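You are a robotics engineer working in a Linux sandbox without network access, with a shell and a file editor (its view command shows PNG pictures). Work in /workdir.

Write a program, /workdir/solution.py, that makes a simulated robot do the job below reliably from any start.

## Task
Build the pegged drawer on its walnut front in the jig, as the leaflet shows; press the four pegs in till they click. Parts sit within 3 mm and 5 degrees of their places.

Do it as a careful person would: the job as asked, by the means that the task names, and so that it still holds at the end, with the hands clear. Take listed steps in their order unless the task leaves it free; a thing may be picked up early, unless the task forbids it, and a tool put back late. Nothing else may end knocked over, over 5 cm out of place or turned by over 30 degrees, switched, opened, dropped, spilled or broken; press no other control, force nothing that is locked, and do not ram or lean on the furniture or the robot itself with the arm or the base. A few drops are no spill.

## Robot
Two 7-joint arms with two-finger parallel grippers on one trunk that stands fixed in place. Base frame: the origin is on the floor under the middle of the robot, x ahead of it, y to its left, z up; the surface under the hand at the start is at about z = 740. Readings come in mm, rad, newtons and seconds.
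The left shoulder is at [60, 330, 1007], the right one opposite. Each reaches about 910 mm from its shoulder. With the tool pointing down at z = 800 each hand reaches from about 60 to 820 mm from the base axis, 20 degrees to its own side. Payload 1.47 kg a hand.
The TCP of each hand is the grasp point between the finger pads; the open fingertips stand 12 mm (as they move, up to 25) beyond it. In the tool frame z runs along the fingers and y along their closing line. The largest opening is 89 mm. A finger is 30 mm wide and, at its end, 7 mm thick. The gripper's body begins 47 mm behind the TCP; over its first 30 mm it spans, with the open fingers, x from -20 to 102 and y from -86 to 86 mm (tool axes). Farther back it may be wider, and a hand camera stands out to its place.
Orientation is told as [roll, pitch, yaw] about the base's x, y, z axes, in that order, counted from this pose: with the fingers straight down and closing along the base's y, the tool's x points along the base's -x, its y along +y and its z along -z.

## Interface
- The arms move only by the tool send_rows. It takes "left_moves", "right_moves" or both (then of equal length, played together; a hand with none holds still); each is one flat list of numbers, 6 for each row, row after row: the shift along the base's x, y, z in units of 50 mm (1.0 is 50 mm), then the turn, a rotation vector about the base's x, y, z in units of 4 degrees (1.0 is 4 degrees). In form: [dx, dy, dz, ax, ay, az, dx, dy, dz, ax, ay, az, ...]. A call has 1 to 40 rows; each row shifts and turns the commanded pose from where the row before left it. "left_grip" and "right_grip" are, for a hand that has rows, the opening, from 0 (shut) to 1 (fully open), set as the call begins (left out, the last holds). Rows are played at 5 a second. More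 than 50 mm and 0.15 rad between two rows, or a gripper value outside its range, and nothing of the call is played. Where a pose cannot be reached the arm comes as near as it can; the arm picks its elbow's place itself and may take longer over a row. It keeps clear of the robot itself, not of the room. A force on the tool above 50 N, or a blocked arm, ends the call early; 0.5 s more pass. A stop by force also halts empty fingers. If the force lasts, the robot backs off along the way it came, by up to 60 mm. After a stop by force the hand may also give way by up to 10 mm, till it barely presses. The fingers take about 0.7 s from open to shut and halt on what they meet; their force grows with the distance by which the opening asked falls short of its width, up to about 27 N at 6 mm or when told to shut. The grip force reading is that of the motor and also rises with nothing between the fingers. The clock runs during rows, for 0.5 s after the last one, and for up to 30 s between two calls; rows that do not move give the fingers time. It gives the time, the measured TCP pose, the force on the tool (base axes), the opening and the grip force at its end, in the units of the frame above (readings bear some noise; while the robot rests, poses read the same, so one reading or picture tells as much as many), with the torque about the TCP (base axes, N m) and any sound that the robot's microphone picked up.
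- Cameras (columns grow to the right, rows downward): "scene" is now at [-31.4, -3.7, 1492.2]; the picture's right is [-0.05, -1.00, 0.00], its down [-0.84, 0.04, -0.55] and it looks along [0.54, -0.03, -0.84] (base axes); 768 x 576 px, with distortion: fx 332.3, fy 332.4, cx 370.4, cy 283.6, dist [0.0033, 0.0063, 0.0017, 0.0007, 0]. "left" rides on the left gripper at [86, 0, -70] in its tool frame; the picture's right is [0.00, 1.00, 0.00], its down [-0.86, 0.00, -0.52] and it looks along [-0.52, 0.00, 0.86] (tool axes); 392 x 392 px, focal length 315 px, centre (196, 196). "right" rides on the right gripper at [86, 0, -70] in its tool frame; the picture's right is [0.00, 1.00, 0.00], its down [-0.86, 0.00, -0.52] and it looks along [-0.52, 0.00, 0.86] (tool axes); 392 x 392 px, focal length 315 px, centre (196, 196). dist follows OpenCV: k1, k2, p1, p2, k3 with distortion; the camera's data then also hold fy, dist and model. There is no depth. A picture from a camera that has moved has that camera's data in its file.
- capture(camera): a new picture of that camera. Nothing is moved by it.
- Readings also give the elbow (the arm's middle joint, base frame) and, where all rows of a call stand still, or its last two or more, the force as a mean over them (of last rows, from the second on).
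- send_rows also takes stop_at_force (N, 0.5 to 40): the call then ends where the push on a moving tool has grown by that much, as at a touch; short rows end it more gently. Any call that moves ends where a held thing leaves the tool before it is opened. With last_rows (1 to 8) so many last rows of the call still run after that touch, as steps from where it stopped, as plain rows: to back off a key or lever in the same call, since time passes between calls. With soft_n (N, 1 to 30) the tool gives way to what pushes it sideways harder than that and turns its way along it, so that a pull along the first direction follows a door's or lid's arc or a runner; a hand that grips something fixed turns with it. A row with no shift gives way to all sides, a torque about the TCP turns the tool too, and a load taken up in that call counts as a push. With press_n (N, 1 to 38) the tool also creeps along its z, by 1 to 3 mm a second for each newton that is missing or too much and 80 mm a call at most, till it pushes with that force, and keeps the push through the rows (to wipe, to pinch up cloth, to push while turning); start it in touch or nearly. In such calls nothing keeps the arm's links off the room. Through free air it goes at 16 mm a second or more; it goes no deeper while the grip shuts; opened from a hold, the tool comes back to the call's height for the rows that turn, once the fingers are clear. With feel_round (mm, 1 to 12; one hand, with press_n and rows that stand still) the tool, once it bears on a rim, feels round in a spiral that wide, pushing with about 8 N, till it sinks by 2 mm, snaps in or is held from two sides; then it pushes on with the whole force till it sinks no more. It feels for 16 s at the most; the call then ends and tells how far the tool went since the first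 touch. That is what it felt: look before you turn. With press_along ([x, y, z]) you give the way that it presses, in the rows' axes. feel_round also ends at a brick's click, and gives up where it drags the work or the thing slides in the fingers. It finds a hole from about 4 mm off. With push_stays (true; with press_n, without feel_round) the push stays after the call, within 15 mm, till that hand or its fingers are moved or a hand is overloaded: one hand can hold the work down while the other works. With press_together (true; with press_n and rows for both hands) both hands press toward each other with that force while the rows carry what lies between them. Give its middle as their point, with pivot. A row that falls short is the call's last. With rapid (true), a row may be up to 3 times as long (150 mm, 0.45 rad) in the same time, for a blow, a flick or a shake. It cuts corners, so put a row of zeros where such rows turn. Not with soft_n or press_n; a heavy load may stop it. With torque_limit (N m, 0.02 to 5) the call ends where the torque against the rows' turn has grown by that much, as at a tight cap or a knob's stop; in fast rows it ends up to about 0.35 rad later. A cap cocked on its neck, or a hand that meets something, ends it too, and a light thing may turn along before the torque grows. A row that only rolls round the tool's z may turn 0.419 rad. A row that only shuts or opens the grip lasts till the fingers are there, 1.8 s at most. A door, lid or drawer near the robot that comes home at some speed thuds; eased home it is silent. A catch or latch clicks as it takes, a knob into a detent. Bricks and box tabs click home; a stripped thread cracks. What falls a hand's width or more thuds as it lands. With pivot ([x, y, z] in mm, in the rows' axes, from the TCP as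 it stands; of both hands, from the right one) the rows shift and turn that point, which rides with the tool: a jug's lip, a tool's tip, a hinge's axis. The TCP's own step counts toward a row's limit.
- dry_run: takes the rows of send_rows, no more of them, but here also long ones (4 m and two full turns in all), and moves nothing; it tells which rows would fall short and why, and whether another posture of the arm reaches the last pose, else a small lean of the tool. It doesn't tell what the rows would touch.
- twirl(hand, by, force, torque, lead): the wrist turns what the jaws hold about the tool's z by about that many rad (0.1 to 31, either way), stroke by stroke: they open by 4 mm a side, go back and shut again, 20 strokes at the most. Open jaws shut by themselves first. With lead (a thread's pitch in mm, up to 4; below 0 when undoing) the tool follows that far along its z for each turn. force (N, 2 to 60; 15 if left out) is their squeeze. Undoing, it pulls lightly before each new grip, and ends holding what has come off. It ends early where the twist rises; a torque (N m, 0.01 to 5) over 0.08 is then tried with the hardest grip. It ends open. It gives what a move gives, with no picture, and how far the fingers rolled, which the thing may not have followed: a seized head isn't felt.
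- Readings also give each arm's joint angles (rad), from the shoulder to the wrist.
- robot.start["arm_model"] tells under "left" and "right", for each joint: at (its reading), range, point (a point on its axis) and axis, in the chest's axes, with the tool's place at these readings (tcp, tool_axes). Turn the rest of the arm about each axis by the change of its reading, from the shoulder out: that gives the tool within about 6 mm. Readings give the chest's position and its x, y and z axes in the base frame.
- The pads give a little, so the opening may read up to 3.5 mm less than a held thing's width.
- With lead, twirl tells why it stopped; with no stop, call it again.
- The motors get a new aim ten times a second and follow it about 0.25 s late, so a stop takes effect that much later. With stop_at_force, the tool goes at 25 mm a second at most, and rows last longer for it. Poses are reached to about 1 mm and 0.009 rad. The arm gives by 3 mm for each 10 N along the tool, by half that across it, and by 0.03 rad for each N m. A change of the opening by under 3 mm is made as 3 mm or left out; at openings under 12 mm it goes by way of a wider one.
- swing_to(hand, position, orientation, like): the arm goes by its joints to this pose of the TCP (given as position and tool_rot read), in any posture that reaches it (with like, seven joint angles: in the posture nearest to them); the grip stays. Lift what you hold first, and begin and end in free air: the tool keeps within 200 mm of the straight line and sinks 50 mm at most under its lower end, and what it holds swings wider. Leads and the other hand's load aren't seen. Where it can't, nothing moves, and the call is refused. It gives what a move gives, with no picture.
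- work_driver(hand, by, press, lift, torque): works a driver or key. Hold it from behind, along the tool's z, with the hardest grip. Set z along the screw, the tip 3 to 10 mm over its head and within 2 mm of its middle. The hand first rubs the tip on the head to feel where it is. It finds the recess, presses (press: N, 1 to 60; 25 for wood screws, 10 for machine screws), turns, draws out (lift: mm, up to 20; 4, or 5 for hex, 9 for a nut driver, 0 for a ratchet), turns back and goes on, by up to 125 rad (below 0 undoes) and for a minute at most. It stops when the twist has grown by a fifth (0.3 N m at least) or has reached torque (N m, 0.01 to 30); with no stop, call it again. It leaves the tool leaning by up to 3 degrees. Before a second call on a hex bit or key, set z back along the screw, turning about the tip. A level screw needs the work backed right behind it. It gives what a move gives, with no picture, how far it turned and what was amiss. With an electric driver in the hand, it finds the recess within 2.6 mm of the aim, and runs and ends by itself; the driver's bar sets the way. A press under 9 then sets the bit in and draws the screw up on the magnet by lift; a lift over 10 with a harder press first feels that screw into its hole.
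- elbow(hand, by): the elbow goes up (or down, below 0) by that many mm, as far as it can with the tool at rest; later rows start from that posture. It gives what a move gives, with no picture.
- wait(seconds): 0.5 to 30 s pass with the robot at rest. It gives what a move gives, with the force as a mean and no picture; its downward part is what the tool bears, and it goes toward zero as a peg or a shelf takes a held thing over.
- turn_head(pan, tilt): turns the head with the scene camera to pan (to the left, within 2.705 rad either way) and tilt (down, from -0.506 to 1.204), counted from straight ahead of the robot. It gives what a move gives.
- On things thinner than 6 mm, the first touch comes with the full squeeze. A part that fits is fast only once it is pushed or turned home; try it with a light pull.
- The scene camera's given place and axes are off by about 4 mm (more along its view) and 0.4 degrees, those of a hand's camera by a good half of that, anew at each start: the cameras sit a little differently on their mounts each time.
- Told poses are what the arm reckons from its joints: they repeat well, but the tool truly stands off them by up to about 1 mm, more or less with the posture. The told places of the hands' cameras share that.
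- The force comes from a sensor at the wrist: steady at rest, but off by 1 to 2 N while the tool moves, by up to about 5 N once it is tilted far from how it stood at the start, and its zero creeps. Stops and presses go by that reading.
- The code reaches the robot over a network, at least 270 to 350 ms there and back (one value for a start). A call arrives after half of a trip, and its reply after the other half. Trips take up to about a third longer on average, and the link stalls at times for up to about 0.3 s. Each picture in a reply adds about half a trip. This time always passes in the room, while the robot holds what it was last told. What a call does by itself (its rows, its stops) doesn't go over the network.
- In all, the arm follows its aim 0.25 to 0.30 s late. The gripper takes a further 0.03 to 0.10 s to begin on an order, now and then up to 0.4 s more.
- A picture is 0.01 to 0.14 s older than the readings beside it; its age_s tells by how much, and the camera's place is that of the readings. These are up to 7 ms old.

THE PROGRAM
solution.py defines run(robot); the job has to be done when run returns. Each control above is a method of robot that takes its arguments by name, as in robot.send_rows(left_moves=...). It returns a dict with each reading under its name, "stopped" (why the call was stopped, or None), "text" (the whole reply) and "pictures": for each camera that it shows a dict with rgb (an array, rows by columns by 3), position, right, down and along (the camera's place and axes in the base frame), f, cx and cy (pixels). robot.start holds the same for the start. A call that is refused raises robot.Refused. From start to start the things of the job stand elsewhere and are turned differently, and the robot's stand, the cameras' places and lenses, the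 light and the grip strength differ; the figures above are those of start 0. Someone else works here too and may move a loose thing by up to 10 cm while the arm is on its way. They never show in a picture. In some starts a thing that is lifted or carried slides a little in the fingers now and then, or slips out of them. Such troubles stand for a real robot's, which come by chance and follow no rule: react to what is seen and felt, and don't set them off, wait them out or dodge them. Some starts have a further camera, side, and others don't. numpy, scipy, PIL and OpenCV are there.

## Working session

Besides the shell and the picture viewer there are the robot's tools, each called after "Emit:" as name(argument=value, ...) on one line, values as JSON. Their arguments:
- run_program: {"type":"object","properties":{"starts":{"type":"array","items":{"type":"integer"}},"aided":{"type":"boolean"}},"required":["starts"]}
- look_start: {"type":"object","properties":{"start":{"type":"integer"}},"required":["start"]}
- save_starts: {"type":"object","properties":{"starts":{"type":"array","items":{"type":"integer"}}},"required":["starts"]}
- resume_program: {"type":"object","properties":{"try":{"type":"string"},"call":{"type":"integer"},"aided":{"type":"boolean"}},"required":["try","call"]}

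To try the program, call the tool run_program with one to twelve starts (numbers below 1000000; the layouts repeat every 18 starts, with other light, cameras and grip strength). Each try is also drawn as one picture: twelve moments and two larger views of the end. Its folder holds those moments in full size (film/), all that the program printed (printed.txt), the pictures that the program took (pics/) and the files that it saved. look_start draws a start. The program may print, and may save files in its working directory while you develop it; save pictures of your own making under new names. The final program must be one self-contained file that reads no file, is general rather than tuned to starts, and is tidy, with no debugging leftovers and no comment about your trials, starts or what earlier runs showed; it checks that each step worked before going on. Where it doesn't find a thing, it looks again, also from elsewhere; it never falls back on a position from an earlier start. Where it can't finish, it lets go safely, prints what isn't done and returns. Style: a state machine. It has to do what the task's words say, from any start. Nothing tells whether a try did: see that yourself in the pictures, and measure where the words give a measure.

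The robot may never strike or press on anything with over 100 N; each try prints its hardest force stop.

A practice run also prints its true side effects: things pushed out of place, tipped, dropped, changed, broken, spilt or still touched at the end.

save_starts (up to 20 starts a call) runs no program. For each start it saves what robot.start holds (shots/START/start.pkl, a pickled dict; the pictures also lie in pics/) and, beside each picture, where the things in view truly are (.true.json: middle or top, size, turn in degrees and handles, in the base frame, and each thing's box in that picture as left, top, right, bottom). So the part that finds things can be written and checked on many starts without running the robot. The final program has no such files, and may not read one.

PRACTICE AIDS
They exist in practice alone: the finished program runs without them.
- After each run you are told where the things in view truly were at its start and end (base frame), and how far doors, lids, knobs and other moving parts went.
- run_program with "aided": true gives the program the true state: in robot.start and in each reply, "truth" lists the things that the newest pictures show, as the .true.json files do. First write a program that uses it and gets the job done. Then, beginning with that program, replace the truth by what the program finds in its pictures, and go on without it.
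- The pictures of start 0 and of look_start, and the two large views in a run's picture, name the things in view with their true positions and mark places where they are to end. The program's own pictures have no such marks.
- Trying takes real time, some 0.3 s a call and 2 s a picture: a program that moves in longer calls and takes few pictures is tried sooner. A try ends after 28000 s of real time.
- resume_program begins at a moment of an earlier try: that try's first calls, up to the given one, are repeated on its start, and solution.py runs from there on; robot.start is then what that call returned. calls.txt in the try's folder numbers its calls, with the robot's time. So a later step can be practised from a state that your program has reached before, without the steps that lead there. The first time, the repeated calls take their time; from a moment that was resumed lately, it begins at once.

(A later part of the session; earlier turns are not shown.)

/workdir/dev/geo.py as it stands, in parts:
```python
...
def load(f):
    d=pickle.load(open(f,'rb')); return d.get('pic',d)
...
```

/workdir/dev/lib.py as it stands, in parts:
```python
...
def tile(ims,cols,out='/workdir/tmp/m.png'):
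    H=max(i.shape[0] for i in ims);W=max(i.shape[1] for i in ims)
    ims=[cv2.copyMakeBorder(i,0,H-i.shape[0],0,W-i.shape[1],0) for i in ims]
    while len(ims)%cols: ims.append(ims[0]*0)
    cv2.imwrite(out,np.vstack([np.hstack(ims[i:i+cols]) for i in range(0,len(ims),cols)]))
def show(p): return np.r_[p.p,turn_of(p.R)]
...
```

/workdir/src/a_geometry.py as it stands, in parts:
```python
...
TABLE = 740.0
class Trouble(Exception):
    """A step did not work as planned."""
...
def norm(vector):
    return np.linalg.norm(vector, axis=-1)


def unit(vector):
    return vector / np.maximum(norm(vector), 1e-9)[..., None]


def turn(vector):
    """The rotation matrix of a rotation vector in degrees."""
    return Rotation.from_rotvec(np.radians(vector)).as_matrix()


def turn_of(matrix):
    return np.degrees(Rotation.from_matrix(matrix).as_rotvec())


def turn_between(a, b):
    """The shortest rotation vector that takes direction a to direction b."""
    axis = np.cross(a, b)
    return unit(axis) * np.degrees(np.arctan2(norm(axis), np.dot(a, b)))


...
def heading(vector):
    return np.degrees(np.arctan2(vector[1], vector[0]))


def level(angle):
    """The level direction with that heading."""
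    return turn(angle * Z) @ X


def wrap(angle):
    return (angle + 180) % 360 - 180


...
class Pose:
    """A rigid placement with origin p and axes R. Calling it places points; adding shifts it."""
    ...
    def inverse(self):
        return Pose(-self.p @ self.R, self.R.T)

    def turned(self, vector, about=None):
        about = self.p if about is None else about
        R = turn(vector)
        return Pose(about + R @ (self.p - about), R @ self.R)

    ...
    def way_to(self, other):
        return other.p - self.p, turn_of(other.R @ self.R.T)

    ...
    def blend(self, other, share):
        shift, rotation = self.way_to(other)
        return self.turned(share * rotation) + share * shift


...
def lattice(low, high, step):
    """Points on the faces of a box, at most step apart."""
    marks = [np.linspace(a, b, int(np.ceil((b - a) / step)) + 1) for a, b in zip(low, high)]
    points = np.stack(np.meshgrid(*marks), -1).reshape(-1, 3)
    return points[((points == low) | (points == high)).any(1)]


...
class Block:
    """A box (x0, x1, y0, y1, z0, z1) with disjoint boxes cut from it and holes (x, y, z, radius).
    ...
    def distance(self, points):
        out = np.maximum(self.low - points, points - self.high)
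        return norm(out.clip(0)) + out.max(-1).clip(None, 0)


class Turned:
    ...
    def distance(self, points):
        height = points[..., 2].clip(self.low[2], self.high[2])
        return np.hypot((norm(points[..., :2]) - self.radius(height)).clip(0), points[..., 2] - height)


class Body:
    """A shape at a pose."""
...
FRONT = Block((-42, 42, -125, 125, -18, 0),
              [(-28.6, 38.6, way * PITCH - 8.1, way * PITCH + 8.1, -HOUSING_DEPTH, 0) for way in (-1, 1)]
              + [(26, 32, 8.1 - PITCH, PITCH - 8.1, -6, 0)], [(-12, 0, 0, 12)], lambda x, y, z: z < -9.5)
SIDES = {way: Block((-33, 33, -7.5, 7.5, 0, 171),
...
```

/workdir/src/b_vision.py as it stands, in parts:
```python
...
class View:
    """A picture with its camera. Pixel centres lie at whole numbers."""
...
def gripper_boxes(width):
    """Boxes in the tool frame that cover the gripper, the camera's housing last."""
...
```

```bash
cd /workdir && sed -i 's/(-28.6, 38.6, way \* PITCH - 8.1, way \* PITCH + 8.1, -HOUSING_DEPTH, 0)/(-28.4, 38.4, way * PITCH - 7.9, way * PITCH + 7.9, -HOUSING_DEPTH, 0)/; s/(26, 32, 8.1 - PITCH, PITCH - 8.1, -6, 0)/(26.1, 31.9, 7.9 - PITCH, PITCH - 7.9, -6, 0)/' src/a_geometry.py && cat > src/d_arm.py <<'EOF'


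# ---------------------------------------------------------------- the arms

DOWN = np.diag([-1.0, 1.0, -1.0])
OPEN = 89.0


class Dropped(Trouble):
    """The held part has left the fingers."""


def tool_at(point, yaw, tilt=(0, 0, 0)):
    """The tool pointing down with that yaw, then tilted by a rotation vector."""
    return Pose(point, turn(tilt) @ turn(yaw * Z) @ DOWN)


def tilt_and_yaw(pose):
    tilt = turn_between(-Z, pose.R[:, 2])
    return tilt, heading(turn(-tilt) @ -pose.R[:, 0])


def eased(length):
    """Shares of a move that starts and ends gently, with no step longer than 1 / length."""
    count = int(np.ceil(max(1.0, 1.57 * length if length > 1 else 1.0)))
    return (1 - np.cos(np.pi * np.arange(1, count + 1) / count)) / 2


def gripper_points(width):
    """Points on the gripper's surface in the tool frame, closest together on the fingers."""
    boxes = np.reshape(gripper_boxes(width), (-1, 3, 2))
    return np.vstack([lattice(*box.T, 8 if box[2, 0] > -30 else 20) for box in boxes])


def clearance(points, bodies, radius=0.0):
    """The least distance from the points, or from balls about them, to the bodies."""
    return min((body.distance(points) - radius).min() for body in bodies)


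class Chain:
    """The kinematics of an arm."""

    def __init__(self, model, chest):
        self.rest = np.array(model['at'])
        self.limits = np.array(model['range'])
        self.points = chest(model['point'])
        self.axes = unit(np.array(model['axis']) @ chest.R.T)
        self.tool = chest @ Pose(model['tcp'], Rotation.from_matrix(np.array(model['tool_axes']).T).as_matrix())
        self.shoulder = self.points[0]
        self.length = norm(self.points[3] - self.shoulder) + norm(self.points[5] - self.points[3])

    def forward(self, joints):
        """The tool's pose and the joints' points and axes."""
        turns = Rotation.from_rotvec(self.axes * (joints - self.rest)[:, None]).as_matrix()
        R, p = np.eye(3), np.zeros(3)
        points, axes = np.empty((7, 3)), np.empty((7, 3))
        for i in range(7):
            points[i], axes[i] = R @ self.points[i] + p, R @ self.axes[i]
            R = R @ turns[i]
            p = points[i] - R @ self.points[i]
        return Pose(p, R) @ self.tool, points, axes

    def spare(self, goal):
        """Roughly how much farther the arm could stretch at this pose."""
        along = goal.R[:, 2]
        way = goal.p - 247 * along - self.shoulder
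        return self.length - np.hypot(way @ along, norm(np.cross(way, along)) - 76)

    def solve(self, goal, joints=None):
        """Joint angles for the pose, near the given ones or else with the elbow up; None if out of reach."""
        if self.spare(goal) < 8:
            return None
        fresh = joints is None
        if fresh:
            azimuth = np.radians(heading(goal.p - 247 * goal.R[:, 2] - self.shoulder))
            joints = np.array([azimuth * self.axes[0, 2], 0, 0, 1.5, 0, 1.4, 0])
            here = self.forward(joints)[0]
            joints[6] = np.radians(wrap(tilt_and_yaw(goal)[1] - tilt_and_yaw(here)[1])) * self.axes[6] @ -self.tool.R[:, 2]
        ease = np.array([1, 1, 0.15, 1, 1, 1, 1])
        for _ in range(25):
            pose, points, axes = self.forward(joints)
            shift, rotation = pose.way_to(goal)
            miss = np.concatenate([shift, 200 * np.radians(rotation)])
            if norm(miss) < 1:
                break
            slope = np.vstack([np.cross(axes, pose.p - points).T, 200 * axes.T])
            change = ease * (slope.T @ np.linalg.solve(slope * ease @ slope.T + 100 * np.eye(6), miss))
            joints = joints + change / max(1, abs(change).max() / 0.5)
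        else:
            return None
        if fresh:
            joints[6] = np.radians(wrap(np.degrees(joints[6])))
        within = (joints > self.limits[:, 0] + 0.08) & (joints < self.limits[:, 1] - 0.08)
        return joints if within.all() and joints[5] > 0.15 else None

    def links(self, joints):
        """The centres and radii of balls that cover the arm from the elbow to the gripper."""
        pose, points, _ = self.forward(joints)
        centres = np.vstack([np.linspace(points[3], points[5], 8), pose(np.outer((-180, -225, -270), Z))])
        return centres, np.array([60] * 8 + [48] * 3)


class Arm:
    """One arm with its gripper, its camera and the part that it holds."""

    def __init__(self, cell, name):
        self.cell, self.name = cell, name
        start = cell.reading
        self.chain = Chain(start['arm_model'][name], Pose(start['chest position'], np.array(start['chest axes']).T))
        self.way = 1 if name == 'left' else -1
        self.home = tool_at(self.chain.shoulder + (70, 350 * self.way, 110), -100 * self.way)
        self.aim = self.pose()
        self.mount = Pose()
        camera = View(start['pictures'][name]).pose
        self.camera = self.aim.inverse() @ camera
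        self.load = self.grasp = self.load_width = None

    def read(self, key):
        return self.cell.reading[f'{self.name}_{key}']

    def pose(self):
        return Pose(self.read('position'), Rotation.from_euler('xyz', self.read('tool_rot')).as_matrix() @ DOWN)

    def joints(self):
        return np.array(self.read('joint angles'))

    def other(self):
        return self.cell.arms[self.cell.arms[0] is self]

    def hull(self, pose=None, width=None):
        """The gripper as bodies, the camera's housing last."""
        pose = pose or self.pose()
        return [Body(self.name, Block(box), pose) for box in gripper_boxes(self.read('width') if width is None else width)]

    def obstacles(self, without=()):
        """All that this arm must not touch: the things on the table and the other arm."""
        other = self.other()
        centres, radii = other.chain.links(other.joints())
        balls = [Body(other.name, Block(np.tile((-0.85 * r, 0.85 * r), 3)), Pose(c)) for c, r in zip(centres, radii)]
        return [body for body in self.cell.bodies() if body is not self.load and body not in without] + other.hull() + balls

    def room(self, pose, width, obstacles, joints=None):
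        """The clearance of the gripper and arm at a pose; negative if it is out of reach."""
        joints = self.chain.solve(pose, joints)
        if joints is None:
            return -100.0
        centres, radii = self.chain.links(joints)
        return min(clearance(pose(gripper_points(width)), obstacles), clearance(centres, obstacles, radii))

    def rows(self, poses):
        ways = [a.way_to(b) for a, b in zip([self.aim] + poses, poses)]
        return {f'{self.name}_moves': [float(v) for shift, rotation in ways for v in (*shift / 50, *rotation / 4)]}

    def send(self, poses, width=None, **options):
        """Play the poses as rows; tells whether the call was stopped."""
        if width is not None:
            options[f'{self.name}_grip'] = float(np.clip(width / OPEN, 0, 1))
        for first in range(0, len(poses), 40):
            self.cell.reading = self.cell.robot.send_rows(**self.rows(poses[first:first + 40]), **options)
            stopped = self.cell.reading['stopped']
            self.aim = self.pose() if stopped else poses[first:first + 40][-1]
            if stopped:
                break
        note('send', self, stopped)
        if self.load is not None:
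            self.load.pose = self.pose() @ self.grasp
            if self.read('width') < self.load_width - 2.5 or 'left the tool' in (stopped or ''):
                part, self.load = self.load, None
                raise Dropped(f'the {part.name} slipped out of the fingers')
        return bool(stopped)

    def open(self, width):
        self.load = None
        self.send([self.aim] * 2, width)

    def shut(self):
        """Shut the fingers and tell the opening at which they halt."""
        self.send([self.aim] * 3, 0)
        return self.read('width')

    def hold(self, part):
        self.load, self.grasp, self.load_width = part, self.pose().inverse() @ part.pose, self.read('width')

    def straight(self, goal, step):
        shift, rotation = self.aim.way_to(goal)
        return [self.aim.blend(goal, share) for share in eased(max(norm(shift) / step, norm(rotation) / min(step / 2, 7)))]

    def arrive(self, goal):
        """Check that the tool has come to the goal, and make up for a small miss."""
        if not self.pose().near(goal, 2, 0.8):
            self.aim = self.pose()
            if not self.aim.near(goal, 15, 6) or self.send(self.straight(goal, 5)) or not self.pose().near(goal, 3, 1.5):
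                self.aim = self.pose()
                raise Trouble(f'the {self.name} hand did not reach its place')

    def line(self, goal, step=15, width=None):
        """Go straight to the goal through free air."""
        if self.send(self.straight(goal, step), width):
            raise Trouble(f'the {self.name} hand was stopped on its way')
        self.arrive(goal)

    def feel(self, goal, force, step=2.0):
        """Go straight to the goal at a crawl; tells whether something was touched on the way."""
        count = int(max(norm(goal.p - self.aim.p) / step, norm(self.aim.way_to(goal)[1]))) + 1
        return self.send([self.aim.blend(goal, (k + 1) / count) for k in range(count)], stop_at_force=force)

    def settle(self, goal):
        """Come to rest exactly at the goal. The joints stick a little, so each try has the same short run-up."""
        aim = goal
        for _ in range(4):
            run_up = aim.turned((0.3, 0.3, 0.6)) + 2.5 * Z + 1.5 * np.cross(Z, level(heading(goal.p - self.chain.shoulder)))
            if self.send(self.straight(run_up, 10) + [run_up.blend(aim, share) for share in (0, 0.5, 0.8, 1)]):
                raise Trouble(f'the {self.name} hand touched something')
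            shift, rotation = self.pose().way_to(goal)
            note('settle', self.name, shift, rotation)
            if norm(shift * (1, 1, 0.3)) < 0.2 and norm(rotation) < 0.13:
                break
            aim = aim.turned(rotation) + shift

    def leg(self, a, b, winding, curved, step):
        """Poses from a to b; winding adds whole turns of yaw, and a curved leg goes round the shoulder."""
        (tilt_a, yaw_a), (tilt_b, yaw_b) = tilt_and_yaw(a), tilt_and_yaw(b)
        yaw = wrap(yaw_b - yaw_a) + 360 * winding
        out_a, out_b = a.p - self.chain.shoulder, b.p - self.chain.shoulder
        swing = wrap(heading(out_b) - heading(out_a)) if curved else 0.0
        out_b = turn(-swing * Z) @ out_b
        length = norm(out_b - out_a) + np.radians(abs(swing)) * max(norm(out_a), norm(out_b))
        return [tool_at(self.chain.shoulder + turn(share * swing * Z) @ (out_a + share * (out_b - out_a)),
                        yaw_a + share * yaw, tilt_a + share * (tilt_b - tilt_a))
                for share in eased(max(length / step, (abs(yaw) + norm(tilt_b - tilt_a)) / 8))]

    def raised(self, pose, height):
        """The pose lifted to that height and drawn toward the shoulder as far as the reach demands."""
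        pose = pose + max(0.0, height - pose.p[2]) * Z
        for _ in range(30):
            if self.chain.spare(pose) < 15:
                pose = pose + -10 * level(heading(pose.p - self.chain.shoulder))
        return pose

    def passable(self, poses, joints, surface, obstacles, margin):
        """Whether the arm can follow the poses with the surface points and its links clear of the obstacles."""
        balls = []
        for pose in poses:
            joints, before = self.chain.solve(pose, joints), joints
            if joints is None or abs(joints - before).max() > 0.6:
                return False
            balls.append(self.chain.links(joints))
        centres, radii = (np.concatenate(part) for part in zip(*balls))
        trail = np.array([pose(surface) for pose in poses])
        trail = np.concatenate([trail, (trail[1:] + trail[:-1]) / 2]).reshape(-1, 3)
        near = [body for body in obstacles if min(body.distance(pose.p) for pose in poses) < 330]
        return clearance(centres, obstacles, radii) > 0 and (not near or clearance(trail, near) >= margin)

    def routes(self, goal, width):
        """Ways to the goal that keep clear of everything, the shortest first."""
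        surface = gripper_points(width)
        if self.load is not None:
            surface = np.vstack([surface, self.grasp(lattice(self.load.shape.low, self.load.shape.high, 12))])
        obstacles, start = self.obstacles(), self.aim
        margin = min(10.0, *(clearance(pose(surface), obstacles) - 1.5 for pose in (start, goal)))
        step = 40 if self.load is None else 22
        top = max(start.p[2], goal.p[2])
        heights = [0, top, top + 40] + [height for height in (980, 1040, 1100, 1170) if height > top + 60]
        for height, curved, winding in itertools.product(heights, (False, True), (0, 1, -1)):
            marks = [start, self.raised(start, height), self.raised(goal, height), goal] if height else [start, start, goal, goal]
            poses = [pose for k, (a, b) in enumerate(zip(marks, marks[1:])) if k == 1 or not a.near(b, 0.1, 0.1)
                     for pose in self.leg(a, b, winding * (k == 1), curved and k == 1, step)]
            if self.passable([start] + poses, self.joints(), surface, obstacles, margin):
                yield poses

    def travel(self, goal, width=None):
        """Go to the goal by a way that is clear, with the fingers at that opening if one is given."""
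        if not self.pose().near(self.aim, 2, 0.8):
            self.aim = self.pose()
        for poses in itertools.islice(self.routes(goal, self.read('width') if width is None else width), 4):
            if self.follow(poses, width):
                return self.arrive(goal)
        raise Trouble(f'the {self.name} hand has no clear way')

    def follow(self, poses, width):
        """Play a long path unless the robot says that it would fall short."""
        outline_poses = poses[::-(len(poses) // 40 + 1)][::-1]
        if 'fall short' in self.cell.robot.dry_run(**self.rows(outline_poses))['text']:
            note('dry run refused', self.name)
            return False
        if self.send(poses, width):
            raise Trouble(f'the {self.name} hand was stopped on its way')
        return True

    def swing_home(self):
        """From high above the table, go home by the joints; that also puts the elbow up."""
        angles = Rotation.from_matrix(self.home.R @ DOWN).as_euler('xyz')
        self.cell.reading = self.cell.robot.swing_to(hand=self.name, position=self.home.p.tolist(), orientation=angles.tolist(),
                                                     like=self.chain.solve(self.home).tolist())
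        self.aim = self.pose()
        note('swing', self, None)
        self.arrive(self.home)

    def park(self):
        if not self.pose().near(self.home, 5, 5):
            self.travel(self.home)
        if abs(self.joints() - self.chain.solve(self.home)).max() > 0.3:
            self.swing_home()

    def look(self):
        picture = self.cell.robot.capture(camera=self.name)['pictures'][self.name]
        note('picture', self.name, picture, self.cell)
        return View(picture, self.mount, self.hull()[:-1] + self.other().hull())
EOF
cat > dev/recorder.py <<'EOF'


import pickle as _pk, time as _tm
_LOG = {'pics': [], 't0': _tm.process_time()}
np.set_printoptions(precision=2, suppress=True, linewidth=200)
def _f(a):
    if isinstance(a, Pose): return str(np.r_[a.p, turn_of(a.R)])
    if isinstance(a, (float, np.floating)): return '%.2f' % a
    return str(a)
def note(kind, *a):
    if kind == 'picture':
        cam, pic, cell = a
        _LOG['pics'].append(dict(cam=cam, pic=pic, read={k: v for k, v in cell.reading.items() if k not in ('pictures', 'truth', 'text', 'arm_model')},
            bodies=[(b.name, b.pose.p, b.pose.R) for b in cell.bodies()], mounts={m.name: (m.mount.p, m.mount.R) for m in cell.arms}))
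        _LOG.setdefault('lines', []).append('  pic %d %s t=%.0f' % (len(_LOG['pics']) - 1, cam, cell.reading['clock']))
    elif kind in ('send', 'swing'):
        arm, st = a; r = arm.cell.reading; p = arm.pose(); tilt, yaw = tilt_and_yaw(p); _LOG['calls'] = _LOG.get('calls', 0) + 1
        _LOG.setdefault('lines', []).append('  %s %s t=%.1f p=%s tilt=%s yaw=%.1f F=%s w=%.1f q=%s %s %s' % (kind, arm.name[0], r['clock'], np.round(p.p, 1), np.round(tilt[:2], 1), yaw, arm.read('wrist_force'), arm.read('width'), np.round(arm.joints(), 1), (st or '')[:90], r.get('heard') or ''))
    else:
        _LOG.setdefault('lines', []).append(kind + ' ' + ' '.join(_f(x) for x in a))
_run = run
def run(robot):
    try: _run(robot)
    finally:
        _pk.dump(_LOG['pics'], open('pics.pkl', 'wb'))
        open('log.txt', 'w').write('\n'.join(_LOG.get('lines', [])) + '\n')
        print('cpu %.0f s, %d pictures, %d moves' % (_tm.process_time() - _LOG['t0'], len(_LOG['pics']), _LOG.get('calls', 0)))
EOF
cat > dev/build.py <<'EOF'
"""build.py [final | extra files...]: join src/*.py into solution.py"""
import sys,glob,re
text=''.join(open(f).read() for f in sorted(glob.glob('/workdir/src/[a-z]_*.py')))
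if sys.argv[1:]==['final']:
    text=''.join(l for l in text.splitlines(True) if not re.match(r'\s*note\(',l))
else:
    text+=''.join('\n\n'+open(f).read() for f in sys.argv[1:])+open('/workdir/dev/recorder.py').read()
compile(text,'solution.py','exec')
open('/workdir/solution.py','w').write(text)
print(len(text.splitlines()),'lines')
EOF
cat > dev/x_scan.py <<'EOF'
class Cell:
    def __init__(self, robot):
        self.robot, self.reading = robot, robot.start
        self.things = [Body('table', Block((-1000, 2000, -1500, 1500, 600, TABLE)), Pose())]
        self.arms = []
        self.arms += [Arm(self, 'left'), Arm(self, 'right')]
    def bodies(self): return self.things
def run(robot):
    c = Cell(robot)
    for a in c.arms: a.swing_home()
    c.reading = robot.turn_head(pan=0, tilt=0.98)
    r = robot.capture(camera='scene'); note('picture', 'scene', r['pictures']['scene'], c)
    _LOG['pics'][-1]['truth'] = r['truth']
    F = np.array([t for t in r['truth'] if 'bottom' in t['name']][0]['centre']) + [-48, 310, -65]
    c.things += [Body('leaf', Block((95, 400, -500, 600, -30, 240)), Pose(F)), Body('sides', Block((0, 70, 230, 330, -30, 150)), Pose(F)), Body('bot', Block((40, 60, -420, -200, -30, 160)), Pose(F))]
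    for a in c.arms:
        az = heading(F - a.chain.shoulder)
        for rel, h, tilt in ((180, 180, 0), (90, 150, 0), (30, 150, 15), (270, 150, 0), (180, 130, 35)):
            for extra in range(0, 60, 5):
                pose = tool_at(F, az + a.way * rel, -(tilt + extra) * np.cross(Z, level(az)))
                cam = pose @ a.camera
                pose = pose + (F - cam((0, 30, h + 90)))
                if a.room(pose, OPEN, a.obstacles()) > 15: break
            else:
                note('no view', a.name, rel); continue
            try: a.travel(pose)
            except Trouble as e: note('trouble', e); continue
            a.look()
        for d in ((0, 0, 0), (0.4, 0, 0), (0.4, 0.4, 0), (3, -2, -5)):
            a.settle(pose + d); note('--')
        a.park()
EOF
python3 dev/build.py dev/x_scan.py && cat > tmp/t2.py <<'EOF'
exec(open('/workdir/dev/lib.py').read())
def note(*a): pass
exec(open('/workdir/dev/x_scan.py').read())
class Rb: start=pickle.load(open('/workdir/shots/0/start.pkl','rb'))
import time
c=Cell(Rb)
for a in c.arms:
    print(a.chain.forward(a.joints())[0].p,a.pose().p,a.chain.length,show(a.camera))
    t=time.time(); print(a.chain.solve(a.home),time.time()-t)
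    for yaw in (45,90,180,270): print(a.chain.solve(tool_at((500,0,900),yaw)))
    t=time.time(); r=next(a.routes(tool_at((500,a.way*200,900),180),89)); print(len(r),time.time()-t)
print(len(gripper_points(89)))
EOF
python3 tmp/t2.py
```

```text
839 lines
[ 389.63  250.06 1086.12] [ 389.4  249.1 1086.6] 648.8637911088297 [ 85.03  -0.14 -70.29 -24.4  -24.32  87.48]
[-1.37 -0.39 -0.    2.   -0.    1.54  0.02] 0.0007221698760986328
[ 0.64  0.33 -0.    1.82 -0.    1.   -1.71]
[ 0.64  0.33 -0.    1.82 -0.    1.   -0.93]
[ 0.64  0.33 -0.    1.82 -0.    1.    0.64]
[ 0.64  0.33 -0.    1.82 -0.    1.    2.21]
36 0.06468963623046875
[ 382.12  -86.02 1082.82] [ 382.2  -86.5 1083.2] 648.8599974642481 [ 85.9   -0.47 -70.9  -24.39 -24.31  87.51]
[-1.37 -0.39  0.    2.   -0.    1.54  0.02] 0.0007128715515136719
None
[ 0.64  0.33  0.    1.82 -0.    1.    2.21]
[ 0.64  0.33  0.    1.82 -0.    1.    0.64]
[ 0.64  0.33  0.    1.82 -0.    1.   -0.93]
36 0.05664491653442383
564
```

Emit:
run_program(starts=[0,1,2,3,4,5,6,7,8,9,10,11], aided=true)

```text
start 0: the program crashed; ended at 78 s after 32 calls; force stops 0; side effects: none; picture: runs/012_start0/film.png
truly, at the start (base frame, mm): left maple side middle [515.0, 265.0, 832.0], turned -90.0 degrees; right maple side middle [515.0, 195.0, 831.0], turned -90.0 degrees; housed maple back middle [328.0, -257.0, 748.0], turned -65.0 degrees; sliding plywood bottom middle [528.0, -360.0, 835.0], turned -90.0 degrees; button peg middle [381.0, 371.0, 745.0], turned 164.0 degrees; button peg middle [380.0, 248.0, 763.0], turned -90.0 degrees; button peg middle [380.0, 212.0, 763.0], turned -90.0 degrees; button peg middle [380.0, 176.0, 763.0], turned -90.0 degrees; grooved drawer front middle [480.0, -50.0, 761.0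], turned -90.0 degrees
truly, at the end (base frame, mm): left maple side middle [515.0, 265.0, 832.0], turned -90.0 degrees; right maple side middle [515.0, 195.0, 831.0], turned -90.0 degrees; housed maple back middle [328.0, -257.0, 748.0], turned -65.0 degrees; sliding plywood bottom middle [528.0, -360.0, 835.0], turned -90.0 degrees; button peg middle [381.0, 371.0, 745.0], turned 164.0 degrees; button peg middle [380.0, 248.0, 763.0], turned -90.0 degrees; button peg middle [380.0, 212.0, 763.0], turned -90.0 degrees; button peg middle [380.0, 176.0, 763.0], turned -90.0 degrees; grooved drawer front middle [480.0, -50.0, 761.0], turned -90.0 degrees; leaflet middle [756.0, 98.0, 873.0], turned -76.0 degrees
cpu 0 s, 5 pictures, 21 moves
Traceback (most recent call last):
  File "solution.py", line 835, in run
    try: _run(robot)
         ~~~~^^^^^^^
  File "solution.py", line 812, in run
    a.park()
    ~~~~~~^^
  File "solution.py", line 772, in park
    self.travel(self.home)
    ~~~~~~~~~~~^^^^^^^^^^^
  File "solution.py", line 749, in travel
    raise Trouble(f'the {self.name} hand has no clear way')
<run_path>.Trouble: the left hand has no clear way

start 1: the program crashed; ended at 55 s after 18 calls; force stops 0; side effects: none; picture: runs/012_start1/film.png
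truly, at the start (base frame, mm): left maple side middle [615.0, 215.0, 832.0], turned -90.0 degrees; right maple side middle [615.0, 145.0, 831.0], turned -90.0 degrees; housed maple back middle [559.0, -501.0, 748.0], turned -94.0 degrees; sliding plywood bottom middle [628.0, -410.0, 835.0], turned -90.0 degrees; button peg middle [480.0, 234.0, 763.0], turned -90.0 degrees; button peg middle [480.0, 198.0, 763.0], turned -90.0 degrees; button peg middle [480.0, 162.0, 763.0], turned -90.0 degrees; button peg middle [480.0, 126.0, 763.0], turned -90.0 degrees; grooved drawer front middle [580.0, -100.0, 761.0], turned -90.0 degrees; leaflet middle [799.0, 179.0, 873.0], turned -80.0 degrees
truly, at the end (base frame, mm): left maple side middle [615.0, 215.0, 832.0], turned -90.0 degrees; right maple side middle [615.0, 145.0, 831.0], turned -90.0 degrees; housed maple back middle [559.0, -501.0, 748.0], turned -94.0 degrees; sliding plywood bottom middle [628.0, -410.0, 835.0], turned -90.0 degrees; button peg middle [480.0, 234.0, 763.0], turned -90.0 degrees; button peg middle [480.0, 198.0, 763.0], turned -90.0 degrees; button peg middle [480.0, 162.0, 763.0], turned -90.0 degrees; button peg middle [480.0, 126.0, 763.0], turned -90.0 degrees; grooved drawer front middle [580.0, -100.0, 761.0], turned -90.0 degrees; leaflet middle [799.0, 179.0, 873.0], turned -80.0 degrees
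cpu 1 s, 5 pictures, 7 moves
Traceback (most recent call last):
  File "solution.py", line 835, in run
    try: _run(robot)
         ~~~~^^^^^^^
  File "solution.py", line 811, in run
    a.settle(pose + d); note('--')
    ~~~~~~~~^^^^^^^^^^
  File "solution.py", line 684, in settle
    raise Trouble(f'the {self.name} hand touched something')
<run_path>.Trouble: the left hand touched something

start 2: the program crashed; ended at 53 s after 18 calls; force stops 0; side effects: none; picture: runs/012_start2/film.png
truly, at the start (base frame, mm): left maple side middle [615.0, 265.0, 832.0], turned -90.0 degrees; right maple side middle [615.0, 195.0, 831.0], turned -90.0 degrees; housed maple back middle [508.0, -489.0, 748.0], turned -114.0 degrees; sliding plywood bottom middle [628.0, -360.0, 835.0], turned -90.0 degrees; button peg middle [532.0, 347.0, 745.0], turned 59.0 degrees; button peg middle [480.0, 248.0, 763.0], turned -90.0 degrees; button peg middle [480.0, 212.0, 763.0], turned -90.0 degrees; button peg middle [480.0, 176.0, 763.0], turned -90.0 degrees; grooved drawer front middle [580.0, -50.0, 761.0], turned -90.0 degrees; leaflet middle [798.0, 211.0, 873.0], turned -95.0 degrees
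truly, at the end (base frame, mm): left maple side middle [615.0, 265.0, 832.0], turned -90.0 degrees; right maple side middle [615.0, 195.0, 831.0], turned -90.0 degrees; housed maple back middle [508.0, -489.0, 748.0], turned -114.0 degrees; sliding plywood bottom middle [628.0, -360.0, 835.0], turned -90.0 degrees; button peg middle [532.0, 347.0, 745.0], turned 59.0 degrees; button peg middle [480.0, 248.0, 763.0], turned -90.0 degrees; button peg middle [480.0, 212.0, 763.0], turned -90.0 degrees; button peg middle [480.0, 176.0, 763.0], turned -90.0 degrees; grooved drawer front middle [580.0, -50.0, 761.0], turned -90.0 degrees; leaflet middle [798.0, 211.0, 873.0], turned -95.0 degrees
cpu 0 s, 5 pictures, 7 moves
Traceback (most recent call last):
  File "solution.py", line 835, in run
    try: _run(robot)
         ~~~~^^^^^^^
  File "solution.py", line 811, in run
    a.settle(pose + d); note('--')
    ~~~~~~~~^^^^^^^^^^
  File "solution.py", line 684, in settle
    raise Trouble(f'the {self.name} hand touched something')
<run_path>.Trouble: the left hand touched something

start 3: the program crashed; ended at 80 s after 33 calls; force stops 0; side effects: none; picture: runs/012_start3/film.png
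truly, at the start (base frame, mm): left maple side middle [465.0, 315.0, 832.0], turned -90.0 degrees; right maple side middle [465.0, 245.0, 831.0], turned -90.0 degrees; housed maple back middle [330.0, -425.0, 748.0], turned -5.0 degrees; sliding plywood bottom middle [478.0, -310.0, 835.0], turned -90.0 degrees; button peg middle [330.0, 334.0, 763.0], turned -90.0 degrees; button peg middle [330.0, 298.0, 763.0], turned -90.0 degrees; button peg middle [330.0, 262.0, 763.0], turned -90.0 degrees; button peg middle [330.0, 226.0, 763.0], turned -90.0 degrees; grooved drawer front middle [430.0, 0.0, 761.0], turned -90.0 degrees; leaflet middle [712.0, 189.0, 873.0], turned -87.0 degrees
truly, at the end (base frame, mm): left maple side middle [465.0, 315.0, 832.0], turned -90.0 degrees; right maple side middle [465.0, 245.0, 831.0], turned -90.0 degrees; housed maple back middle [330.0, -425.0, 748.0], turned -5.0 degrees; sliding plywood bottom middle [478.0, -310.0, 835.0], turned -90.0 degrees; button peg middle [330.0, 334.0, 763.0], turned -90.0 degrees; button peg middle [330.0, 298.0, 763.0], turned -90.0 degrees; button peg middle [330.0, 262.0, 763.0], turned -90.0 degrees; button peg middle [330.0, 226.0, 763.0], turned -90.0 degrees; grooved drawer front middle [430.0, 0.0, 761.0], turned -90.0 degrees; leaflet middle [712.0, 189.0, 873.0], turned -87.0 degrees
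cpu 1 s, 5 pictures, 22 moves
Traceback (most recent call last):
  File "solution.py", line 835, in run
    try: _run(robot)
         ~~~~^^^^^^^
  File "solution.py", line 812, in run
    a.park()
    ~~~~~~^^
  File "solution.py", line 772, in park
    self.travel(self.home)
    ~~~~~~~~~~~^^^^^^^^^^^
  File "solution.py", line 749, in travel
    raise Trouble(f'the {self.name} hand has no clear way')
<run_path>.Trouble: the left hand has no clear way

start 4: the program crashed; ended at 77 s after 32 calls; force stops 0; side effects: none; picture: runs/012_start4/film.png
truly, at the start (base frame, mm): left maple side middle [565.0, 415.0, 832.0], turned -90.0 degrees; right maple side middle [565.0, 345.0, 831.0], turned -90.0 degrees; housed maple back middle [729.0, -96.0, 748.0], turned 61.0 degrees; sliding plywood bottom middle [578.0, -210.0, 835.0], turned -90.0 degrees; button peg middle [430.0, 434.0, 763.0], turned -90.0 degrees; button peg middle [430.0, 398.0, 763.0], turned -90.0 degrees; button peg middle [430.0, 362.0, 763.0], turned -90.0 degrees; button peg middle [372.0, 299.0, 745.0], turned 134.0 degrees; grooved drawer front middle [530.0, 100.0, 761.0], turned -90.0 degrees
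truly, at the end (base frame, mm): left maple side middle [565.0, 415.0, 832.0], turned -90.0 degrees; right maple side middle [565.0, 345.0, 831.0], turned -90.0 degrees; housed maple back middle [729.0, -96.0, 748.0], turned 61.0 degrees; sliding plywood bottom middle [578.0, -210.0, 835.0], turned -90.0 degrees; button peg middle [430.0, 434.0, 763.0], turned -90.0 degrees; button peg middle [430.0, 398.0, 763.0], turned -90.0 degrees; button peg middle [430.0, 362.0, 763.0], turned -90.0 degrees; button peg middle [372.0, 299.0, 745.0], turned 134.0 degrees; grooved drawer front middle [530.0, 100.0, 761.0], turned -90.0 degrees; leaflet middle [793.0, 298.0, 873.0], turned -71.0 degrees
cpu 0 s, 5 pictures, 21 moves
Traceback (most recent call last):
  File "solution.py", line 835, in run
    try: _run(robot)
         ~~~~^^^^^^^
  File "solution.py", line 812, in run
    a.park()
    ~~~~~~^^
  File "solution.py", line 772, in park
    self.travel(self.home)
    ~~~~~~~~~~~^^^^^^^^^^^
  File "solution.py", line 749, in travel
    raise Trouble(f'the {self.name} hand has no clear way')
<run_path>.Trouble: the left hand has no clear way

start 5: the program crashed; ended at 111 s after 40 calls; force stops 0; side effects: none; picture: runs/012_start5/film.png
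truly, at the start (base frame, mm): left maple side middle [515.0, 215.0, 832.0], turned -90.0 degrees; right maple side middle [515.0, 145.0, 831.0], turned -90.0 degrees; housed maple back middle [439.0, -514.0, 748.0], turned 81.0 degrees; sliding plywood bottom middle [528.0, -410.0, 835.0], turned -90.0 degrees; button peg middle [380.0, 234.0, 763.0], turned -90.0 degrees; button peg middle [380.0, 198.0, 763.0], turned -90.0 degrees; button peg middle [380.0, 162.0, 763.0], turned -90.0 degrees; button peg middle [380.0, 126.0, 763.0], turned -90.0 degrees; grooved drawer front middle [480.0, -100.0, 761.0], turned -90.0 degrees; leaflet middle [797.0, -51.0, 873.0], turned -98.0 degrees
truly, at the end (base frame, mm): left maple side middle [515.0, 215.0, 832.0], turned -90.0 degrees; right maple side middle [515.0, 145.0, 831.0], turned -90.0 degrees; housed maple back middle [439.0, -514.0, 748.0], turned 81.0 degrees; sliding plywood bottom middle [528.0, -410.0, 835.0], turned -90.0 degrees; grooved drawer front middle [480.0, -100.0, 761.0], turned -90.0 degrees; leaflet middle [797.0, -51.0, 873.0], turned -98.0 degrees
cpu 1 s, 4 pictures, 21 moves
Traceback (most recent call last):
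  File "solution.py", line 835, in run
    try: _run(robot)
         ~~~~^^^^^^^
  File "solution.py", line 812, in run
    a.park()
    ~~~~~~^^
  File "solution.py", line 772, in park
    self.travel(self.home)
    ~~~~~~~~~~~^^^^^^^^^^^
  File "solution.py", line 749, in travel
    raise Trouble(f'the {self.name} hand has no clear way')
<run_path>.Trouble: the left hand has no clear way

start 6: the program crashed; ended at 77 s after 33 calls; force stops 0; side effects: none; picture: runs/012_start6/film.png
truly, at the start (base frame, mm): left maple side middle [465.0, 365.0, 832.0], turned -90.0 degrees; right maple side middle [465.0, 295.0, 831.0], turned -90.0 degrees; housed maple back middle [299.0, -75.0, 748.0], turned 103.0 degrees; sliding plywood bottom middle [478.0, -260.0, 835.0], turned -90.0 degrees; button peg middle [343.0, 425.0, 745.0], turned -139.0 degrees; button peg middle [330.0, 348.0, 763.0], turned -90.0 degrees; button peg middle [330.0, 312.0, 763.0], turned -90.0 degrees; button peg middle [330.0, 276.0, 763.0], turned -90.0 degrees; grooved drawer front middle [430.0, 50.0, 761.0], turned -90.0 degrees; leaflet middle [622.0, 156.0, 873.0], turned -88.0 degrees
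truly, at the end (base frame, mm): left maple side middle [465.0, 365.0, 832.0], turned -90.0 degrees; right maple side middle [465.0, 295.0, 831.0], turned -90.0 degrees; housed maple back middle [299.0, -75.0, 748.0], turned 103.0 degrees; sliding plywood bottom middle [478.0, -260.0, 835.0], turned -90.0 degrees; button peg middle [343.0, 425.0, 745.0], turned -139.0 degrees; button peg middle [330.0, 348.0, 763.0], turned -90.0 degrees; button peg middle [330.0, 312.0, 763.0], turned -90.0 degrees; button peg middle [330.0, 276.0, 763.0], turned -90.0 degrees; grooved drawer front middle [430.0, 50.0, 761.0], turned -90.0 degrees; leaflet middle [622.0, 156.0, 873.0], turned -88.0 degrees
cpu 0 s, 5 pictures, 22 moves
Traceback (most recent call last):
  File "solution.py", line 835, in run
    try: _run(robot)
         ~~~~^^^^^^^
  File "solution.py", line 812, in run
    a.park()
    ~~~~~~^^
  File "solution.py", line 772, in park
    self.travel(self.home)
    ~~~~~~~~~~~^^^^^^^^^^^
  File "solution.py", line 749, in travel
    raise Trouble(f'the {self.name} hand has no clear way')
<run_path>.Trouble: the left hand has no clear way

start 7: the program crashed; ended at 79 s after 33 calls; force stops 0; side effects: none; picture: runs/012_start7/film.png
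truly, at the start (base frame, mm): left maple side middle [465.0, 315.0, 832.0], turned -90.0 degrees; right maple side middle [465.0, 245.0, 831.0], turned -90.0 degrees; housed maple back middle [356.0, -374.0, 748.0], turned 97.0 degrees; sliding plywood bottom middle [478.0, -310.0, 835.0], turned -90.0 degrees; button peg middle [330.0, 334.0, 763.0], turned -90.0 degrees; button peg middle [330.0, 298.0, 763.0], turned -90.0 degrees; button peg middle [330.0, 262.0, 763.0], turned -90.0 degrees; button peg middle [258.0, 121.0, 745.0], turned -55.0 degrees; leaflet middle [707.0, 80.0, 873.0], turned -92.0 degrees; grooved drawer front middle [430.0, 0.0, 761.0], turned -90.0 degrees
truly, at the end (base frame, mm): left maple side middle [465.0, 315.0, 832.0], turned -90.0 degrees; right maple side middle [465.0, 245.0, 831.0], turned -90.0 degrees; housed maple back middle [356.0, -374.0, 748.0], turned 97.0 degrees; sliding plywood bottom middle [478.0, -310.0, 835.0], turned -90.0 degrees; button peg middle [330.0, 334.0, 763.0], turned -90.0 degrees; button peg middle [330.0, 298.0, 763.0], turned -90.0 degrees; button peg middle [330.0, 262.0, 763.0], turned -90.0 degrees; button peg middle [258.0, 121.0, 745.0], turned -55.0 degrees; grooved drawer front middle [430.0, 0.0, 761.0], turned -90.0 degrees; leaflet middle [707.0, 80.0, 873.0], turned -92.0 degrees
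cpu 1 s, 5 pictures, 22 moves
Traceback (most recent call last):
  File "solution.py", line 835, in run
    try: _run(robot)
         ~~~~^^^^^^^
  File "solution.py", line 812, in run
    a.park()
    ~~~~~~^^
  File "solution.py", line 772, in park
    self.travel(self.home)
    ~~~~~~~~~~~^^^^^^^^^^^
  File "solution.py", line 749, in travel
    raise Trouble(f'the {self.name} hand has no clear way')
<run_path>.Trouble: the left hand has no clear way

start 8: the program crashed; ended at 79 s after 32 calls; force stops 0; side effects: none; picture: runs/012_start8/film.png
truly, at the start (base frame, mm): left maple side middle [515.0, 315.0, 832.0], turned -90.0 degrees; right maple side middle [515.0, 245.0, 831.0], turned -90.0 degrees; housed maple back middle [317.0, -81.0, 748.0], turned -76.0 degrees; sliding plywood bottom middle [528.0, -310.0, 835.0], turned -90.0 degrees; button peg middle [380.0, 334.0, 763.0], turned -90.0 degrees; button peg middle [380.0, 298.0, 763.0], turned -90.0 degrees; button peg middle [380.0, 262.0, 763.0], turned -90.0 degrees; button peg middle [451.0, 196.0, 745.0], turned 77.0 degrees; grooved drawer front middle [480.0, 0.0, 761.0], turned -90.0 degrees; leaflet middle [716.0, 72.0, 873.0], turned -105.0 degrees
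truly, at the end (base frame, mm): left maple side middle [515.0, 315.0, 832.0], turned -90.0 degrees; right maple side middle [515.0, 245.0, 831.0], turned -90.0 degrees; housed maple back middle [317.0, -81.0, 748.0], turned -76.0 degrees; sliding plywood bottom middle [528.0, -310.0, 835.0], turned -90.0 degrees; button peg middle [380.0, 334.0, 763.0], turned -90.0 degrees; button peg middle [380.0, 298.0, 763.0], turned -90.0 degrees; button peg middle [380.0, 262.0, 763.0], turned -90.0 degrees; button peg middle [451.0, 196.0, 745.0], turned 77.0 degrees; grooved drawer front middle [480.0, 0.0, 761.0], turned -90.0 degrees; leaflet middle [716.0, 72.0, 873.0], turned -105.0 degrees
cpu 1 s, 5 pictures, 21 moves
Traceback (most recent call last):
  File "solution.py", line 835, in run
    try: _run(robot)
         ~~~~^^^^^^^
  File "solution.py", line 812, in run
    a.park()
    ~~~~~~^^
  File "solution.py", line 772, in park
    self.travel(self.home)
    ~~~~~~~~~~~^^^^^^^^^^^
  File "solution.py", line 749, in travel
    raise Trouble(f'the {self.name} hand has no clear way')
<run_path>.Trouble: the left hand has no clear way

start 9: the program crashed; ended at 80 s after 33 calls; force stops 0; side effects: none; picture: runs/012_start9/film.png
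truly, at the start (base frame, mm): left maple side middle [515.0, 315.0, 832.0], turned -90.0 degrees; right maple side middle [515.0, 245.0, 831.0], turned -90.0 degrees; housed maple back middle [410.0, -435.0, 748.0], turned 56.0 degrees; sliding plywood bottom middle [528.0, -310.0, 835.0], turned -90.0 degrees; button peg middle [380.0, 334.0, 763.0], turned -90.0 degrees; button peg middle [380.0, 298.0, 763.0], turned -90.0 degrees; button peg middle [380.0, 262.0, 763.0], turned -90.0 degrees; button peg middle [366.0, 55.0, 745.0], turned 124.0 degrees; grooved drawer front middle [480.0, 0.0, 761.0], turned -90.0 degrees; leaflet middle [686.0, 120.0, 873.0], turned -89.0 degrees
truly, at the end (base frame, mm): left maple side middle [515.0, 315.0, 832.0], turned -90.0 degrees; right maple side middle [515.0, 245.0, 831.0], turned -90.0 degrees; housed maple back middle [410.0, -435.0, 748.0], turned 56.0 degrees; sliding plywood bottom middle [528.0, -310.0, 835.0], turned -90.0 degrees; button peg middle [380.0, 334.0, 763.0], turned -90.0 degrees; button peg middle [380.0, 298.0, 763.0], turned -90.0 degrees; button peg middle [380.0, 262.0, 763.0], turned -90.0 degrees; grooved drawer front middle [480.0, 0.0, 761.0], turned -90.0 degrees; leaflet middle [686.0, 120.0, 873.0], turned -89.0 degrees
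cpu 0 s, 5 pictures, 22 moves
Traceback (most recent call last):
  File "solution.py", line 835, in run
    try: _run(robot)
         ~~~~^^^^^^^
  File "solution.py", line 812, in run
    a.park()
    ~~~~~~^^
  File "solution.py", line 772, in park
    self.travel(self.home)
    ~~~~~~~~~~~^^^^^^^^^^^
  File "solution.py", line 749, in travel
    raise Trouble(f'the {self.name} hand has no clear way')
<run_path>.Trouble: the left hand has no clear way

start 10: the program crashed; ended at 40 s after 14 calls; force stops 0; side effects: none; picture: runs/012_start10/film.png
truly, at the start (base frame, mm): left maple side middle [465.0, 265.0, 832.0], turned -90.0 degrees; right maple side middle [465.0, 195.0, 831.0], turned -90.0 degrees; housed maple back middle [349.0, -430.0, 748.0], turned -127.0 degrees; sliding plywood bottom middle [478.0, -360.0, 835.0], turned -90.0 degrees; button peg middle [330.0, 284.0, 763.0], turned -90.0 degrees; button peg middle [330.0, 248.0, 763.0], turned -90.0 degrees; button peg middle [330.0, 212.0, 763.0], turned -90.0 degrees; button peg middle [330.0, 176.0, 763.0], turned -90.0 degrees; leaflet middle [694.0, 199.0, 873.0], turned -81.0 degrees; grooved drawer front middle [430.0, -50.0, 761.0], turned -90.0 degrees
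truly, at the end (base frame, mm): left maple side middle [465.0, 265.0, 832.0], turned -90.0 degrees; right maple side middle [465.0, 195.0, 831.0], turned -90.0 degrees; housed maple back middle [349.0, -430.0, 748.0], turned -127.0 degrees; sliding plywood bottom middle [478.0, -360.0, 835.0], turned -90.0 degrees; button peg middle [330.0, 284.0, 763.0], turned -90.0 degrees; button peg middle [330.0, 248.0, 763.0], turned -90.0 degrees; grooved drawer front middle [430.0, -50.0, 761.0], turned -90.0 degrees; leaflet middle [694.0, 199.0, 873.0], turned -81.0 degrees
cpu 0 s, 4 pictures, 6 moves
Traceback (most recent call last):
  File "solution.py", line 835, in run
    try: _run(robot)
         ~~~~^^^^^^^
  File "solution.py", line 811, in run
    a.settle(pose + d); note('--')
    ~~~~~~~~^^^^^^^^^^
  File "solution.py", line 684, in settle
    raise Trouble(f'the {self.name} hand touched something')
<run_path>.Trouble: the left hand touched something

start 11: the program crashed; ended at 78 s after 33 calls; force stops 0; side effects: none; picture: runs/012_start11/film.png
truly, at the start (base frame, mm): left maple side middle [465.0, 315.0, 832.0], turned -90.0 degrees; right maple side middle [465.0, 245.0, 831.0], turned -90.0 degrees; housed maple back middle [335.0, -284.0, 748.0], turned 27.0 degrees; sliding plywood bottom middle [478.0, -310.0, 835.0], turned -90.0 degrees; button peg middle [330.0, 334.0, 763.0], turned -90.0 degrees; button peg middle [330.0, 298.0, 763.0], turned -90.0 degrees; button peg middle [330.0, 262.0, 763.0], turned -90.0 degrees; button peg middle [326.0, 195.0, 745.0], turned 92.0 degrees; grooved drawer front middle [430.0, 0.0, 761.0], turned -90.0 degrees; leaflet middle [690.0, 44.0, 873.0], turned -100.0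 degrees
truly, at the end (base frame, mm): left maple side middle [465.0, 315.0, 832.0], turned -90.0 degrees; right maple side middle [465.0, 245.0, 831.0], turned -90.0 degrees; housed maple back middle [335.0, -284.0, 748.0], turned 27.0 degrees; sliding plywood bottom middle [478.0, -310.0, 835.0], turned -90.0 degrees; button peg middle [330.0, 334.0, 763.0], turned -90.0 degrees; button peg middle [330.0, 298.0, 763.0], turned -90.0 degrees; button peg middle [330.0, 262.0, 763.0], turned -90.0 degrees; grooved drawer front middle [430.0, 0.0, 761.0], turned -90.0 degrees; leaflet middle [690.0, 44.0, 873.0], turned -100.0 degrees
cpu 0 s, 5 pictures, 22 moves
Traceback (most recent call last):
  File "solution.py", line 835, in run
    try: _run(robot)
         ~~~~^^^^^^^
  File "solution.py", line 812, in run
    a.park()
    ~~~~~~^^
  File "solution.py", line 772, in park
    self.travel(self.home)
    ~~~~~~~~~~~^^^^^^^^^^^
  File "solution.py", line 749, in travel
    raise Trouble(f'the {self.name} hand has no clear way')
<run_path>.Trouble: the left hand has no clear way
```

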